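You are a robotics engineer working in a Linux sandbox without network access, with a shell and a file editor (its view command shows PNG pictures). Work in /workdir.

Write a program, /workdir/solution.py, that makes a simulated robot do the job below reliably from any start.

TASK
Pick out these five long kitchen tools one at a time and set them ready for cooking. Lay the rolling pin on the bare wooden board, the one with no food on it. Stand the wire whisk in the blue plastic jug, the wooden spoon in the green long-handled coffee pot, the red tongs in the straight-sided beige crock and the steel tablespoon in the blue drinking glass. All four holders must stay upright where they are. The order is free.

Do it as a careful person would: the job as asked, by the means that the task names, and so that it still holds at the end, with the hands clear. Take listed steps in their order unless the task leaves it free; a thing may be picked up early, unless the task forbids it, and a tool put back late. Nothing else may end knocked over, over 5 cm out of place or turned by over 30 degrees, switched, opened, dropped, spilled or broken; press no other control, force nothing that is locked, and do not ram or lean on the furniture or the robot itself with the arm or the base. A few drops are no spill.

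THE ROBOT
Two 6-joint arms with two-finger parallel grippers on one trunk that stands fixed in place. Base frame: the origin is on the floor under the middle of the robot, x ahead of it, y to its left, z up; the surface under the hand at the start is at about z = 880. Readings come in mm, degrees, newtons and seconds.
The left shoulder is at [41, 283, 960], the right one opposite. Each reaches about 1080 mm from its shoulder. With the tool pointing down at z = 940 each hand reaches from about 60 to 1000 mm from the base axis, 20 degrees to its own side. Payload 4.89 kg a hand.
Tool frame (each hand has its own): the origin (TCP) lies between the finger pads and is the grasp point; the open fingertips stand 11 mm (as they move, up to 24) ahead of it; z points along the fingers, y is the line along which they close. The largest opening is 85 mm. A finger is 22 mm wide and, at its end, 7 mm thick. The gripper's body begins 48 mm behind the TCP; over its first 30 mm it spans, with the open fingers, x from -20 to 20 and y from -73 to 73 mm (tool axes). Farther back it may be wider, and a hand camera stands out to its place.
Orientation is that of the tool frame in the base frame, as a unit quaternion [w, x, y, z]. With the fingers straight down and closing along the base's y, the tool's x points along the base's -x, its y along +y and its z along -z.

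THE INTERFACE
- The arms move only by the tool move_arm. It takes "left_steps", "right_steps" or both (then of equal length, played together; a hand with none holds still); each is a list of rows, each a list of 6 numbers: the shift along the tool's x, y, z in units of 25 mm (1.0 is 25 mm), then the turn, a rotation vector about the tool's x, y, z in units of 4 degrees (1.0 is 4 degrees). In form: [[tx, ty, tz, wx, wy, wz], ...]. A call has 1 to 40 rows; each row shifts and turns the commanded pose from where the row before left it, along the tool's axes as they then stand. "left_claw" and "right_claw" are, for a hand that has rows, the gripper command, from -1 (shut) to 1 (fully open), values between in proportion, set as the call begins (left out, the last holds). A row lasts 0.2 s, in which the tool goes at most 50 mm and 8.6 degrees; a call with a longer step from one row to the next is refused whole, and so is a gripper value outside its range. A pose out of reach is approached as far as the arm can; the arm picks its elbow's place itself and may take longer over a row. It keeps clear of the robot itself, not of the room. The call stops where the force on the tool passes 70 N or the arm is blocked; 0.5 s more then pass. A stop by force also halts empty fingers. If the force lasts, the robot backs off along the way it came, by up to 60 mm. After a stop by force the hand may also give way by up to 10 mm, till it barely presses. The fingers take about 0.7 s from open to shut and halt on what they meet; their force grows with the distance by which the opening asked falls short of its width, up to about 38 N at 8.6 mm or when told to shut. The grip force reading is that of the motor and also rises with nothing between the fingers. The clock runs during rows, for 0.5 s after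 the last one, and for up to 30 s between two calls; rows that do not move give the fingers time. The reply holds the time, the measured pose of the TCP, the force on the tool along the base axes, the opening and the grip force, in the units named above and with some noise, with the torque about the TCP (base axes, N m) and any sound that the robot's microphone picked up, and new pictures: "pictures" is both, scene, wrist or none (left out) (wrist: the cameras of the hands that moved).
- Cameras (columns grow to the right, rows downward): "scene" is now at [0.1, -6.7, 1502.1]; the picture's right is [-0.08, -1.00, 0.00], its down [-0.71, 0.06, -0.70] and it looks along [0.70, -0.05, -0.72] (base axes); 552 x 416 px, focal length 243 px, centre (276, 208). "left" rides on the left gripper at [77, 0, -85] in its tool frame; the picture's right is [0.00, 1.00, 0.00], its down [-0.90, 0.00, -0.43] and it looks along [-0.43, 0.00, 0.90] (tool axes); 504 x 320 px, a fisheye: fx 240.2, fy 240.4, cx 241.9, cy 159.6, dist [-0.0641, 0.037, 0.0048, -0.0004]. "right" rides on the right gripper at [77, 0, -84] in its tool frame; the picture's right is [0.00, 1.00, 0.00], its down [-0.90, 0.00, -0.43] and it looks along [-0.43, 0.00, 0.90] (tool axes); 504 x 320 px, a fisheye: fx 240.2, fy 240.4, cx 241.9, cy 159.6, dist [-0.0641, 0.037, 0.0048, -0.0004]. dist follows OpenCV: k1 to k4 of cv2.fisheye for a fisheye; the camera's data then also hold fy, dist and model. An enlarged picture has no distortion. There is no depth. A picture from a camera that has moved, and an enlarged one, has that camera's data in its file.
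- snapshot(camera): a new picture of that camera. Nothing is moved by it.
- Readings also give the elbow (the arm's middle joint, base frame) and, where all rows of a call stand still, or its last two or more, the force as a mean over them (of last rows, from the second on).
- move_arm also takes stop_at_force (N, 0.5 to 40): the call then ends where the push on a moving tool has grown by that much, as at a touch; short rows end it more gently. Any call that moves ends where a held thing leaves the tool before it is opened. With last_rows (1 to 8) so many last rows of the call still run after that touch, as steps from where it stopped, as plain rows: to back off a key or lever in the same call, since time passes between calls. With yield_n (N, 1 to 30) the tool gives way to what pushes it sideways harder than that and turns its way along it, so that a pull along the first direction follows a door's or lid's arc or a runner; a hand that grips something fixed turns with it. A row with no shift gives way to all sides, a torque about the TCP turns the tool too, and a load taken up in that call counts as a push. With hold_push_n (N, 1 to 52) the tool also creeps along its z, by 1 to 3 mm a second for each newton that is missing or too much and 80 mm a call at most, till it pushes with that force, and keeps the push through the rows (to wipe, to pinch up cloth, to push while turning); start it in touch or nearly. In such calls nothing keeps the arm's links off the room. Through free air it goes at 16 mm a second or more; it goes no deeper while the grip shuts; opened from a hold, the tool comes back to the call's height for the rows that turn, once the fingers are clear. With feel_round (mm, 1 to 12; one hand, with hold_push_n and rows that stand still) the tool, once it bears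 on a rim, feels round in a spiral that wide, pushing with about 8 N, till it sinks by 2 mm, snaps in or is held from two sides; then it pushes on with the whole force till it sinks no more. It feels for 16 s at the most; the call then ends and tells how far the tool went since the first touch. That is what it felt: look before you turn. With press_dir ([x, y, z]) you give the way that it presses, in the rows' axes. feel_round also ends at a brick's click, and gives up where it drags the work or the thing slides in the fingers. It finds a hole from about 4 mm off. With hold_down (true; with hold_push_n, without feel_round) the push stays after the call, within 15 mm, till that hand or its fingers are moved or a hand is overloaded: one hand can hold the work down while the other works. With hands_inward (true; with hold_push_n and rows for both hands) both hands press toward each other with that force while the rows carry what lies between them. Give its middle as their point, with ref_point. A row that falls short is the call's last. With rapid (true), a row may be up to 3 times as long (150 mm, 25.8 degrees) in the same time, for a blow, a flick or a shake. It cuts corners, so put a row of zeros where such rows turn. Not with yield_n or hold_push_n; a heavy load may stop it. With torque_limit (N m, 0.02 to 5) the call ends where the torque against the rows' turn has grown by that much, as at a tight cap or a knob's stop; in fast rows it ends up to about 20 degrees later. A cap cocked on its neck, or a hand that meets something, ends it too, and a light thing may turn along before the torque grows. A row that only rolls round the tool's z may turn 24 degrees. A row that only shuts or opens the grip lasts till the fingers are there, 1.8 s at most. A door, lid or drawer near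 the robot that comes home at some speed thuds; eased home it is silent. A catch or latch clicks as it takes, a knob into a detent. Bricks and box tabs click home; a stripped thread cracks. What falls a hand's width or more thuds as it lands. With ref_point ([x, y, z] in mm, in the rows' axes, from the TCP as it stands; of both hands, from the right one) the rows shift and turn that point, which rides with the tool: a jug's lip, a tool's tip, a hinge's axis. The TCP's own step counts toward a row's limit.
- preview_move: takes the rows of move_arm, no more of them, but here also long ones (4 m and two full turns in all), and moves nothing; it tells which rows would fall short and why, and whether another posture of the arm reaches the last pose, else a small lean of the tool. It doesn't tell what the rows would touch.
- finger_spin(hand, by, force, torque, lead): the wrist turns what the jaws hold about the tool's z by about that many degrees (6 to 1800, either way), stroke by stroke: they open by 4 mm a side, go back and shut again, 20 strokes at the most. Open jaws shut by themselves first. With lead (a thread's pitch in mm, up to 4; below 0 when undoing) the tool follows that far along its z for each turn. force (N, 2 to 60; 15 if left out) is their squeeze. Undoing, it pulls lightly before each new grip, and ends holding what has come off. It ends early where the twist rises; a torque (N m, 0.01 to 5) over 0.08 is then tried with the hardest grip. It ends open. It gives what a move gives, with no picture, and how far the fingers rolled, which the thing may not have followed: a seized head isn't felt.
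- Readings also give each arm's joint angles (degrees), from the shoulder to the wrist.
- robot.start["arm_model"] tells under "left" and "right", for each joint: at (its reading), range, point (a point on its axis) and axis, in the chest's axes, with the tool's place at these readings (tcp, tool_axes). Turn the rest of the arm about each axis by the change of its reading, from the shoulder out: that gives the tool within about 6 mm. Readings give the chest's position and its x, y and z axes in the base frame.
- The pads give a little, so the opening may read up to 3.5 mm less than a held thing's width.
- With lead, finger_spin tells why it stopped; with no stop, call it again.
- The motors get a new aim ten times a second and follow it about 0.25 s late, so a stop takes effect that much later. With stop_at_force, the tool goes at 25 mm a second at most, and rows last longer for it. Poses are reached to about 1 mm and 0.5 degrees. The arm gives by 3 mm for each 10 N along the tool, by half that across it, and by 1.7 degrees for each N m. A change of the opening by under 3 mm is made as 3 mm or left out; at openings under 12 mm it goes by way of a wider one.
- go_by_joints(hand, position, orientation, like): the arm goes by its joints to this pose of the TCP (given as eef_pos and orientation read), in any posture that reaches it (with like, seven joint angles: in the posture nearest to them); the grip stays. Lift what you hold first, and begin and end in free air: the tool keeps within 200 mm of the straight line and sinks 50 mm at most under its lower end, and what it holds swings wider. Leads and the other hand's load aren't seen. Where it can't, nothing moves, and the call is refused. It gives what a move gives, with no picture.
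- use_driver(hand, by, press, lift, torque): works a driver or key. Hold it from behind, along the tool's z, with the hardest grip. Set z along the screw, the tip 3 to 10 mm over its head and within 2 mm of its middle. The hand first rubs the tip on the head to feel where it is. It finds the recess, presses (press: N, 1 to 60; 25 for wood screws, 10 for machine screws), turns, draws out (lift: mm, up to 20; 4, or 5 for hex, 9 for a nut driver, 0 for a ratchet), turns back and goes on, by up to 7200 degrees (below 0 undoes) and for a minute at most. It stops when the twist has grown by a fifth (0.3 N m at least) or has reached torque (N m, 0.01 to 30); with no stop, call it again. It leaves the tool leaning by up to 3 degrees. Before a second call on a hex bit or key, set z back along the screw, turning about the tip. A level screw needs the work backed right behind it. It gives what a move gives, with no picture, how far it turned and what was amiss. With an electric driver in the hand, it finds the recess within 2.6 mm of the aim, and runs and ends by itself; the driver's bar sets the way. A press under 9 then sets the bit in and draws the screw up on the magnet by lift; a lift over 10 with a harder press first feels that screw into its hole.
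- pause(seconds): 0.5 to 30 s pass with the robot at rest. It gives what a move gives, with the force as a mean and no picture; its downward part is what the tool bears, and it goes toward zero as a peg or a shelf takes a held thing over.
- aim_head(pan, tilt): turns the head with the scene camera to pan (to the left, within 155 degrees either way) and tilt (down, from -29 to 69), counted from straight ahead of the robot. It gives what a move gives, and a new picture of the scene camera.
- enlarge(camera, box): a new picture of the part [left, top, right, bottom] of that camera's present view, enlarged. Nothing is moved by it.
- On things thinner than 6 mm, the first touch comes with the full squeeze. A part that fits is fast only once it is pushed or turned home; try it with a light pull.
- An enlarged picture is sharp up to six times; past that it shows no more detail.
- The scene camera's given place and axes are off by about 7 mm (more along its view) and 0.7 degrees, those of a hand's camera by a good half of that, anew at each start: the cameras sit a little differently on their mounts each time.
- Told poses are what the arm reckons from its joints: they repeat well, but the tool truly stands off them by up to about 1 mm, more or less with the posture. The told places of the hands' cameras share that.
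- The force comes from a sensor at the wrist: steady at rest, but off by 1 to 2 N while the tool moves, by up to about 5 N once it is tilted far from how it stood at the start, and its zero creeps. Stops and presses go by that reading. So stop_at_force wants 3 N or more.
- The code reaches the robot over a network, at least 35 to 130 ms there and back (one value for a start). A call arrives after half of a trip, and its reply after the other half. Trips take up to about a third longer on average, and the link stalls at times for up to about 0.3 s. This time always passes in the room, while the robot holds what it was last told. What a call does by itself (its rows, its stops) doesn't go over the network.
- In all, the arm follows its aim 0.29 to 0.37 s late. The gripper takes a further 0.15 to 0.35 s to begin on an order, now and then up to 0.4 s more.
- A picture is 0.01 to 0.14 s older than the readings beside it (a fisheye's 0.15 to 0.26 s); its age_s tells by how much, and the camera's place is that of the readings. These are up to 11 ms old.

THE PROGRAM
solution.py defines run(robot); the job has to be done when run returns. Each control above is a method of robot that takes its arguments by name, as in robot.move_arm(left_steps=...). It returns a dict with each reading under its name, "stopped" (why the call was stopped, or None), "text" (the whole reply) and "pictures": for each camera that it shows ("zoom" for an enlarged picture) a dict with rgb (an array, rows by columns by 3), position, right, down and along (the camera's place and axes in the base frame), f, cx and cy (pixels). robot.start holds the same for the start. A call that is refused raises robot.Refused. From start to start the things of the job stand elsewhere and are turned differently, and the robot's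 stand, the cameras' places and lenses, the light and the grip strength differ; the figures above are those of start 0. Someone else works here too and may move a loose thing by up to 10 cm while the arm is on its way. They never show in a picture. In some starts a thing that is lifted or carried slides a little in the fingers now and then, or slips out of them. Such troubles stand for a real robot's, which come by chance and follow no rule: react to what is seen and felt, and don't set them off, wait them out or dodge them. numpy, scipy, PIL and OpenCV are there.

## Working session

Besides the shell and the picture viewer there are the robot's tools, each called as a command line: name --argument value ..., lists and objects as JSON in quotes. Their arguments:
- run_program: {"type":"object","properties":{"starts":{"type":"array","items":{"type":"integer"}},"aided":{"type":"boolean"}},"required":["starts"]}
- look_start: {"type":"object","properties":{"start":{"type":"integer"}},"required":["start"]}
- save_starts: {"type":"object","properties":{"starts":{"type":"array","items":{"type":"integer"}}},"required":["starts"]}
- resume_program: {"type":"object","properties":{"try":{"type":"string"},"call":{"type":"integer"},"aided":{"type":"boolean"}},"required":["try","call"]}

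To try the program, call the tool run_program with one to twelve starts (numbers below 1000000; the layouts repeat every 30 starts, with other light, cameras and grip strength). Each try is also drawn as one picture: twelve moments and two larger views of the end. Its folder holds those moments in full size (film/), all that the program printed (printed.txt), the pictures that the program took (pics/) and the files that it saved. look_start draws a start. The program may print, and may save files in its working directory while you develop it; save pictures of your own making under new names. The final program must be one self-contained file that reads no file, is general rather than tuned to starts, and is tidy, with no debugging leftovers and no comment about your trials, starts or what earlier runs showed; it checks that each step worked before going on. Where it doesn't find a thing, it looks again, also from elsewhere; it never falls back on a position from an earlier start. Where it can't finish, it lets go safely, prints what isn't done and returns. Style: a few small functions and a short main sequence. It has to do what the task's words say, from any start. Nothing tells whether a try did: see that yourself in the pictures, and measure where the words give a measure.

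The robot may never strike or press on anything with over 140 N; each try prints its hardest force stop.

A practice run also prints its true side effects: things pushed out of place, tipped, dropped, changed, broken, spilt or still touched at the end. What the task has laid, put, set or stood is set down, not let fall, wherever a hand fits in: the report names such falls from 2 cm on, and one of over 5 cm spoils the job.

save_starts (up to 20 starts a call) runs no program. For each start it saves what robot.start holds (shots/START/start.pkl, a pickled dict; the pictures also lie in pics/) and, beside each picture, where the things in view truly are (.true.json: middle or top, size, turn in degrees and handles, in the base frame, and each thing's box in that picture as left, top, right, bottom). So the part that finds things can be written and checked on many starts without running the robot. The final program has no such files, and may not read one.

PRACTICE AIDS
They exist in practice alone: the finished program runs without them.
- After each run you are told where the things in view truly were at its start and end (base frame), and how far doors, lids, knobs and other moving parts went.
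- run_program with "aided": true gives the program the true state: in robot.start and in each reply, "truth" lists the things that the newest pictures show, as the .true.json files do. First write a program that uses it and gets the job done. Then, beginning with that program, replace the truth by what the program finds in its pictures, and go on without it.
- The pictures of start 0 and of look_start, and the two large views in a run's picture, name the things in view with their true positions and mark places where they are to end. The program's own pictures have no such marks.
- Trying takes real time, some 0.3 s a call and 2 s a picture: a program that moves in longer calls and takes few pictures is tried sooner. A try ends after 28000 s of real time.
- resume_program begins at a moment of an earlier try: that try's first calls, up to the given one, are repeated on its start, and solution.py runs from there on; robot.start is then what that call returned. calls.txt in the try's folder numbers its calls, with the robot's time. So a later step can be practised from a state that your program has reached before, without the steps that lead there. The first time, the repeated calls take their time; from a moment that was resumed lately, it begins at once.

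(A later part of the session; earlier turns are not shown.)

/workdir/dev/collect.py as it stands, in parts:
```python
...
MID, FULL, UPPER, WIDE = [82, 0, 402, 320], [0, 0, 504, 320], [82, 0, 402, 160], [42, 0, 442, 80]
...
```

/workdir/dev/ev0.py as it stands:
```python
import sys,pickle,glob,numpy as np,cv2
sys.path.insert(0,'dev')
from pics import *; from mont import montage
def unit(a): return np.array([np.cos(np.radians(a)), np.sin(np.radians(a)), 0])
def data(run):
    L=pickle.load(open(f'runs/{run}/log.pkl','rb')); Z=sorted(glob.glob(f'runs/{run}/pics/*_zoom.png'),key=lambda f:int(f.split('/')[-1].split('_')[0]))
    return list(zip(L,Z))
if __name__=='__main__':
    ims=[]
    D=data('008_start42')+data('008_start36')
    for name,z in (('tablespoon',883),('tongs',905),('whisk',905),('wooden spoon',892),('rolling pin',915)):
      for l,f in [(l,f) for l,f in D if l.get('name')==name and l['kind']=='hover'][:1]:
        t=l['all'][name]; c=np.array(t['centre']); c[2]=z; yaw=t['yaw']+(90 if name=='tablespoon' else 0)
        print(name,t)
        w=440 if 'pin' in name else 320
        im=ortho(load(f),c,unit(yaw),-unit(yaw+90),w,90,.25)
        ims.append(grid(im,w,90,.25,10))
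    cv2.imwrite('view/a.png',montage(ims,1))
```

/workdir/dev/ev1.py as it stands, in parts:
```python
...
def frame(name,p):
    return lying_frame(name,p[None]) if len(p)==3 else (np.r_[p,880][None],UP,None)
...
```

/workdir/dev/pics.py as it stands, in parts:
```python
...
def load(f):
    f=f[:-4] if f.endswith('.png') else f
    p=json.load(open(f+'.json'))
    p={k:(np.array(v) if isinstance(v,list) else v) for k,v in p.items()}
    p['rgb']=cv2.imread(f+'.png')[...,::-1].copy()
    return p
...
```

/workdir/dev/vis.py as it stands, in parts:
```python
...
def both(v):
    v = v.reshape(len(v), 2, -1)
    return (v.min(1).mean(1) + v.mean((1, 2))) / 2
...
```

View /workdir/view/a.png

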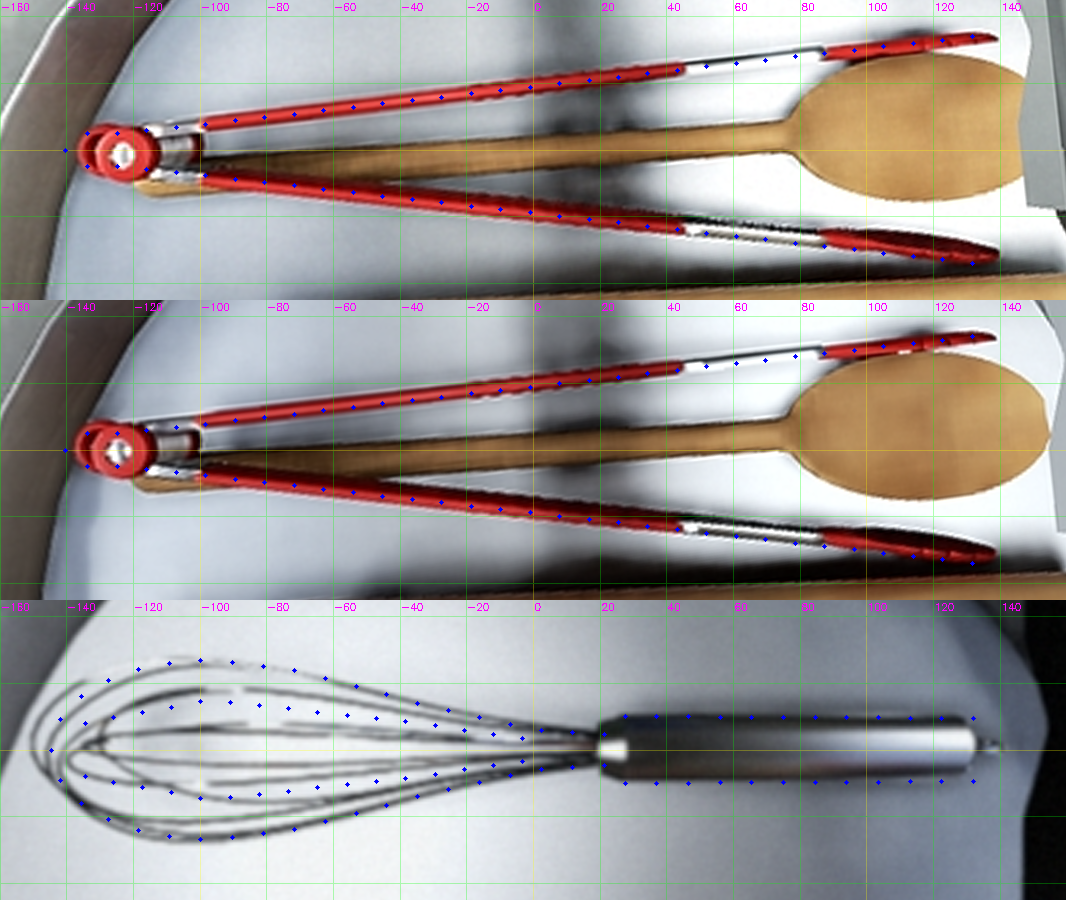

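```bash
cd /workdir
ls shots/0 shots/0/pics; python3 - <<'E'
import json,glob,numpy as np,pickle
f=glob.glob('shots/0/pics/*scene*.true.json')[0]; d=json.load(open(f))
d=d if isinstance(d,list) else d[list(d)[0]] if not isinstance(d.get('things'),list) else d['things']
for t in d: print({k:v for k,v in t.items() if k!='box'})
p=pickle.load(open('shots/0/start.pkl','rb')); print({k:(v if k!='rgb' else v.shape) for k,v in p['pictures']['left'].items()}); print([k for k in p])
E
cat runs/014_start70/pics/012_zoom.json; echo; cat runs/014_start70/pics/003_zoom.json; echo; cat runs/014_start70/pics/000_left.json
```

```text
shots/0:
pics
start.pkl

shots/0/pics:
000_left.json
000_left.png
000_left.true.json
000_right.json
000_right.png
000_right.true.json
000_scene.json
000_scene.png
000_scene.true.json
{'name': 'rolling pin', 'centre': [615.0, 70.0, 915.0], 'size': [420.0, 55.0, 55.0], 'yaw': 180.0, 'tilt': 2, 'foot_top_z': [882.0, 949.0], 'handles': [[785.0, 70.0, 910.0], [445.0, 70.0, 920.0]]}
{'name': 'bread board', 'centre': [547.0, -506.0, 886.0], 'size': [280.0, 150.0, 12.0], 'yaw': -76.0, 'tilt': 0, 'foot_top_z': [880.0, 892.0]}
{'name': 'tablespoon', 'centre': [567.0, -279.0, 883.0], 'size': [39.0, 176.0, 7.0], 'yaw': 113.0, 'tilt': 0, 'foot_top_z': [880.0, 887.0]}
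{'name': 'tumbler', 'top': [964.0, 49.0, 890.0], 'size': [42.0, 42.0], 'yaw': 100.0}
{'name': 'tongs', 'centre': [654.0, -16.0, 905.0], 'size': [269.0, 45.0, 30.0], 'yaw': 177.0, 'tilt': 2, 'foot_top_z': [884.0, 925.0], 'handles': [[687.0, -3.0, 906.0]]}
{'name': 'laban crock', 'top': [800.0, -180.0, 886.0], 'size': [67.0, 67.0], 'yaw': 90.0}
{'name': 'whisk', 'centre': [650.0, 145.0, 911.0], 'size': [289.0, 56.0, 53.0], 'yaw': 180.0, 'tilt': 0, 'foot_top_z': [884.0, 937.0], 'handles': [[730.0, 147.0, 898.0]]}
{'name': 'jug', 'top': [690.0, 370.0, 884.0], 'size': [71.0, 71.0], 'yaw': 90.0}
{'name': 'wooden spoon', 'centre': [650.0, 1.0, 892.0], 'size': [299.0, 48.0, 16.0], 'yaw': -179.0, 'tilt': 18, 'foot_top_z': [877.0, 908.0], 'handles': [[710.0, 2.0, 891.0]]}
{'name': 'rakweh', 'top': [514.0, 540.0, 884.0], 'size': [74.0, 74.0], 'yaw': -80.0}
{'name': 'measuring jug', 'centre': [690.0, 395.0, 945.0], 'size': [165.0, 116.0, 130.0], 'yaw': 90.0, 'tilt': 0, 'foot_top_z': [880.0, 1010.0], 'handles': [[690.0, 468.0, 955.0]]}
{'name': 'round baking tray', 'centre': [650.0, 70.0, 894.0], 'size': [400.0, 390.0, 29.0], 'yaw': 90.0, 'tilt': 0, 'foot_top_z': [880.0, 909.0]}
{'name': 'coffee pot', 'centre': [525.0, 472.0, 955.0], 'size': [242.0, 104.0, 150.0], 'yaw': -80.0, 'tilt': 0, 'foot_top_z': [880.0, 1030.0], 'handles': [[537.0, 404.0, 1005.0]]}
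{'name': 'yoghurt crock', 'centre': [800.0, -180.0, 933.0], 'size': [110.0, 105.0, 105.0], 'yaw': 90.0, 'tilt': 0, 'foot_top_z': [880.0, 985.0]}
{'name': 'orange half', 'centre': [773.0, -325.0, 915.0], 'size': [76.0, 76.0, 37.0], 'yaw': 90.0, 'tilt': 0, 'foot_top_z': [896.0, 933.0]}
{'name': 'dough ball', 'centre': [820.0, 325.0, 909.0], 'size': [62.0, 62.0, 35.0], 'yaw': 90.0, 'tilt': 0, 'foot_top_z': [892.0, 927.0]}
{'position': array([ 438.7,  220. , 1227.9]), 'right': array([-0.0013,  1.    ,  0.0017]), 'down': array([9.028e-01, 5.000e-04, 4.301e-01]), 'along': array([ 0.4301,  0.0021, -0.9028]), 'f': 240.2, 'cx': 241.9, 'cy': 159.6, 'fy': 240.4, 'dist': array([-0.0641,  0.037 ,  0.0048, -0.0004]), 'model': 'fisheye', 'age_s': 0.235, 'rgb': (320, 504, 3)}
['stopped', 'text', 'time', 'left_eef_pos', 'left_orientation', 'left_ft_force', 'left_moment', 'left_grip_width', 'left_grip_force', 'left_joint angles', 'left_elbow', 'right_eef_pos', 'right_orientation', 'right_ft_force', 'right_moment', 'right_grip_width', 'right_grip_force', 'right_joint angles', 'right_elbow', 'chest position', 'chest axes', 'head pan, tilt', 'pictures', 'arm_model']
{"position": [617.4, -176.2, 1283.9], "right": [0.0034, 1.0, 0.0002], "down": [0.9996, -0.0035, 0.0282], "along": [0.0282, 0.0001, -0.9996], "f": 246.6, "cx": 251.6, "cy": 250.9, "age_s": 0.201}
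{"position": [326.6, 300.5, 1420.5], "right": [0.0017, 1.0, -0.0005], "down": [0.6764, -0.0007, 0.7365], "along": [0.7365, -0.0016, -0.6764], "f": 299.3, "cx": 251.6, "cy": 365.9, "age_s": 0.2}
{"position": [425.0, 251.0, 1244.9], "right": [-0.0005, 1.0, 0.0], "down": [0.9034, 0.0004, 0.4288], "along": [0.4289, 0.0002, -0.9034], "f": 240.2, "cx": 241.9, "cy": 159.6, "fy": 240.4, "dist": [-0.0641, 0.037, 0.0048, -0.0004], "model": "fisheye", "age_s": 0.18}
```

```bash
cd /workdir; python3 - <<'E'
import json,glob,numpy as np,pickle,sys
sys.path.insert(0,'dev')
from ev0 import *
L=data('014_start70'); T=L[-1][0]['all']; c=np.array(T['round baking tray']['centre'])
for n,t in T.items():
    if any(k in n for k in ('orange','lemon','pome','board','fruit')): print(n,(np.array(t.get('centre',t.get('top')))-c*[1,1,0]),t['size'],t['yaw'],t.get('foot_top_z'))
for k in range(30):
    T={}
    for f in glob.glob(f'shots/{k}/pics/*.true.json'):
        d=json.load(open(f)); d=d if isinstance(d,list) else d['things']
        T.update({t['name']:t for t in d})
    if 'bread board' not in T or 'round baking tray' not in T: print(k,'--'); continue
    c=np.array(T['round baking tray']['centre'])*[1,1,0]; B=T['bread board']; b=np.array(B['centre'])-c
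    P=b[:2]+np.linspace(-210,210,43)[:,None]*unit(B['yaw'])[:2]; r=np.where(abs(np.linspace(-210,210,43))<=135,27.5,13)
    tray=(np.hypot(*P.T)-r-200).min(); crock=(np.hypot(*(P-[150,-250]).T)-r-50).min()
    fruit=min((np.hypot(*(P-[123,y]).T)-r-38).min() for y in (-395,-485,-575))
    ts=T.get('tablespoon')
    print(k,'board',b[:2],'abs x',B['centre'][0],'yaw',B['yaw'],'tray %.0f crock %.0f fruit %.0f'%(tray,crock,fruit),'| spoon',ts and (ts['centre'][:2],(ts['yaw']-90+180)%360-180))
E
```

```text
bread board [ -70. -370.  886.] [280.0, 150.0, 12.0] -180.0 [880.0, 892.0]
dough board [170. 330. 886.] [240.0, 100.0, 12.0] -90.0 [880.0, 892.0]
orange half [ 123. -395.  915.] [76.0, 76.0, 37.0] 90.0 [896.0, 933.0]
lemon half [ 123. -490.  911.] [62.0, 62.0, 30.0] 90.0 [896.0, 926.0]
fruit board [ 170. -490.  888.] [300.0, 190.0, 16.0] -90.0 [880.0, 896.0]
pomegranate half [ 123. -585.  916.] [82.0, 82.0, 40.0] 90.0 [896.0, 936.0]
0 board [-103. -576.] abs x 547.0 yaw -76.0 tray 190 crock 264 fruit 154 | spoon ([567.0, -279.0], 23.0)
1 board [ -70. -370.] abs x 630.0 yaw -180.0 tray 142 crock 57 fruit -26 | spoon ([578.0, -240.0], 0.0)
2 board [ -54. -450.] abs x 646.0 yaw -108.0 tray 38 crock 76 fruit 86 | spoon ([606.0, -223.0], -175.0)
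3 board [-106. -493.] abs x 544.0 yaw -77.0 tray 114 crock 231 fruit 139 | spoon ([584.0, -275.0], 0.0)
4 board [-111. -439.] abs x 489.0 yaw -104.0 tray 30 crock 148 fruit 151 | spoon ([534.0, -275.0], 0.0)
5 board [ -63. -547.] abs x 587.0 yaw -81.0 tray 140 crock 199 fruit 114 | spoon ([532.0, -274.0], -155.0)
6 board [ -70. -370.] abs x 630.0 yaw 180.0 tray 142 crock 57 fruit -26 | spoon ([554.0, -279.0], -170.0)
7 --
8 board [ -54. -561.] abs x 646.0 yaw 86.0 tray 141 crock 152 fruit 106 | spoon ([574.0, -308.0], 151.0)
9 board [-121. -558.] abs x 529.0 yaw 89.0 tray 154 crock 222 fruit 177 | spoon ([584.0, -225.0], 0.0)
10 board [ -70. -370.] abs x 580.0 yaw -180.0 tray 142 crock 57 fruit -26 | spoon ([584.0, -175.0], 0.0)
11 board [ -69. -454.] abs x 581.0 yaw -83.0 tray 50 crock 169 fruit 111 | spoon ([584.0, -275.0], 0.0)
12 board [-130. -427.] abs x 570.0 yaw -92.0 tray 36 crock 202 fruit 186 | spoon ([634.0, -175.0], 0.0)
13 board [ -70. -370.] abs x 530.0 yaw 180.0 tray 142 crock 57 fruit -26 | spoon ([534.0, -225.0], 0.0)
14 board [ -42. -564.] abs x 608.0 yaw 89.0 tray 143 crock 152 fruit 98 | spoon ([524.0, -281.0], -112.0)
15 board [ -70. -370.] abs x 630.0 yaw 180.0 tray 142 crock 57 fruit -26 | spoon ([634.0, -225.0], 0.0)
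16 board [-101. -531.] abs x 599.0 yaw 90.0 tray 124 crock 198 fruit 159 | spoon ([726.0, -266.0], -81.0)
17 board [ -90. -555.] abs x 560.0 yaw -118.0 tray 157 crock 122 fruit 66 | spoon ([584.0, -225.0], 0.0)
18 board [ -64. -550.] abs x 536.0 yaw 108.0 tray 160 crock 232 fruit 105 | spoon ([573.0, -218.0], -155.0)
19 board [-102. -445.] abs x 598.0 yaw 54.0 tray 63 crock 68 fruit 93 | spoon ([623.0, -174.0], 8.0)
20 board [ -80. -487.] abs x 570.0 yaw 113.0 tray 122 crock 227 fruit 90 | spoon ([584.0, -225.0], 0.0)
21 board [-103. -496.] abs x 547.0 yaw -67.0 tray 142 crock 252 fruit 114 | spoon ([517.0, -261.0], 177.0)
22 board [ -70. -370.] abs x 530.0 yaw 180.0 tray 142 crock 57 fruit -26 | spoon ([534.0, -275.0], 0.0)
23 board [ -70. -370.] abs x 630.0 yaw -180.0 tray 142 crock 57 fruit -26 | spoon ([634.0, -225.0], 0.0)
24 board [ -36. -482.] abs x 614.0 yaw 95.0 tray 65 crock 143 fruit 85 | spoon ([473.0, -347.0], 75.0)
25 board [-125. -460.] abs x 525.0 yaw -79.0 tray 90 crock 233 fruit 158 | spoon ([584.0, -225.0], 0.0)
26 board [ -71. -588.] abs x 529.0 yaw 78.0 tray 171 crock 158 fruit 100 | spoon ([534.0, -275.0], 0.0)
27 board [ -60. -506.] abs x 590.0 yaw 108.0 tray 118 crock 206 fruit 87 | spoon ([529.0, -262.0], 6.0)
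28 board [ -81. -442.] abs x 619.0 yaw -122.0 tray 53 crock 58 fruit 84 | spoon ([634.0, -175.0], 0.0)
29 board [ -93. -483.] abs x 557.0 yaw 137.0 tray 207 crock 259 fruit 30 | spoon ([550.0, -227.0], 176.0)
```

```bash
cd /workdir; head -12 runs/014_start62/printed.txt | cut -c1-260; sed -n 12,30p runs/014_start62/calls.txt | cut -c1-330; python3 - <<'E'
import sys,pickle; sys.path.insert(0,'dev')
from ev0 import *
import numpy as np
for run in sorted(glob.glob('runs/01[34]*/log.pkl')):
    for l in pickle.load(open(run,'rb')):
        if l['kind']=='closed' and l['name']=='tablespoon': print(run[9:16],l['p'][2],l['width'],l['tilt'],l['all']['tablespoon']['tilt'],l['all']['tablespoon']['foot_top_z'],end=' | ')
print(pickle.load(open('shots/0/start.pkl','rb'))['arm_model']['right'])
E
```

```text
  tablespoon tilt 32 touch 905.8
   STOP stopped in row 3 (right hand): the force on the tool passed its limit at 70 N (the readings are from after the stop); the commanded pose is now the me
  SLID tablespoon lifted: t=33.5 w=0.0 F=28.0 [-42. -13. 194.]
  LOST
  tablespoon tilt 32 touch 905.5
  plan yaw 16 pitch 49 lean 9 margin 0
  foot [ 0. -0. -1.]
  plan yaw 4 pitch 40 lean 16 margin 0
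  foot [ 1.  1. -3.]
  pin down 914.2
  pin rests [ 1.  0. 34.]
  whisk tilt 26 touch 907.6
12 17.3 s enlarge
13 19.8 s move_arm
14 19.9 s enlarge
15 22.1 s move_arm
16 24.3 s move_arm
17 26.6 s move_arm
18 28.1 s move_arm
19 30.1 s move_arm
20 30.2 s enlarge
21 31.2 s move_arm
22 33.5 s move_arm
23 33.6 s enlarge
24 35.6 s move_arm
25 37.4 s move_arm
26 39.8 s move_arm
27 47.0 s move_arm
28 47.1 s enlarge
29 47.3 s enlarge
30 49.1 s aim_head
start31 906.6 10.6 32 0 [880.0, 887.0] | start54 906.7 10.8 32 0 [880.0, 887.0] | start72 906.9 11.1 24 0 [880.0, 887.0] | start62 907.7 11.2 32 2 [880.0, 888.0] | start62 906.7 11.2 32 0 [880.0, 887.0] | start65 906.8 11.2 32 0 [880.0, 887.0] | start70 906.5 11.1 24 0 [880.0, 887.0] | start73 906.9 11.2 24 0 [880.0, 887.0] | start76 907.1 11.2 32 0 [880.0, 887.0] | start78 907.0 11.3 32 0 [880.0, 887.0] | start79 906.4 11.1 28 0 [880.0, 887.0] | start86 907.0 11.2 24 0 [880.0, 887.0] | start89 906.8 11.2 32 0 [880.0, 887.0] | {'at': [13.65, 4.28, 0.0, 79.8, 84.11, 90.0, 13.67], 'range': [[-170.0, 170.0], [-95.0, 112.0], [0.0, 0.0], [2.0, 164.0], [-66.0, 273.0], [-170.0, 170.0], [-175.0, 175.0]], 'point': [[60.0, -420.0, 0.0], [27.4, -285.9, 0.0], [27.4, -285.9, 0.0], [89.2, -405.7, 423.8], [468.1, -313.7, 464.3], [438.1, -190.3, 464.3], [535.3, -166.6, 364.3]], 'axis': [[0.0, 0.0, 1.0], [-0.2361, 0.9717, 0.0], [0.0, 0.0, 0.0], [-0.2361, 0.9717, 0.0], [0.2361, -0.9717, 0.0], [-0.9717, -0.2361, -0.0006], [0.0005, 0.0002, -1.0]], 'slides': [False, False, False, False, False, False, False], 'tcp': [535.4, -166.6, 222.3], 'tool_axes': [[-1.0, 0.0002, -0.0005], [0.0002, 1.0, 0.0002], [0.0005, 0.0002, -1.0]]}
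```

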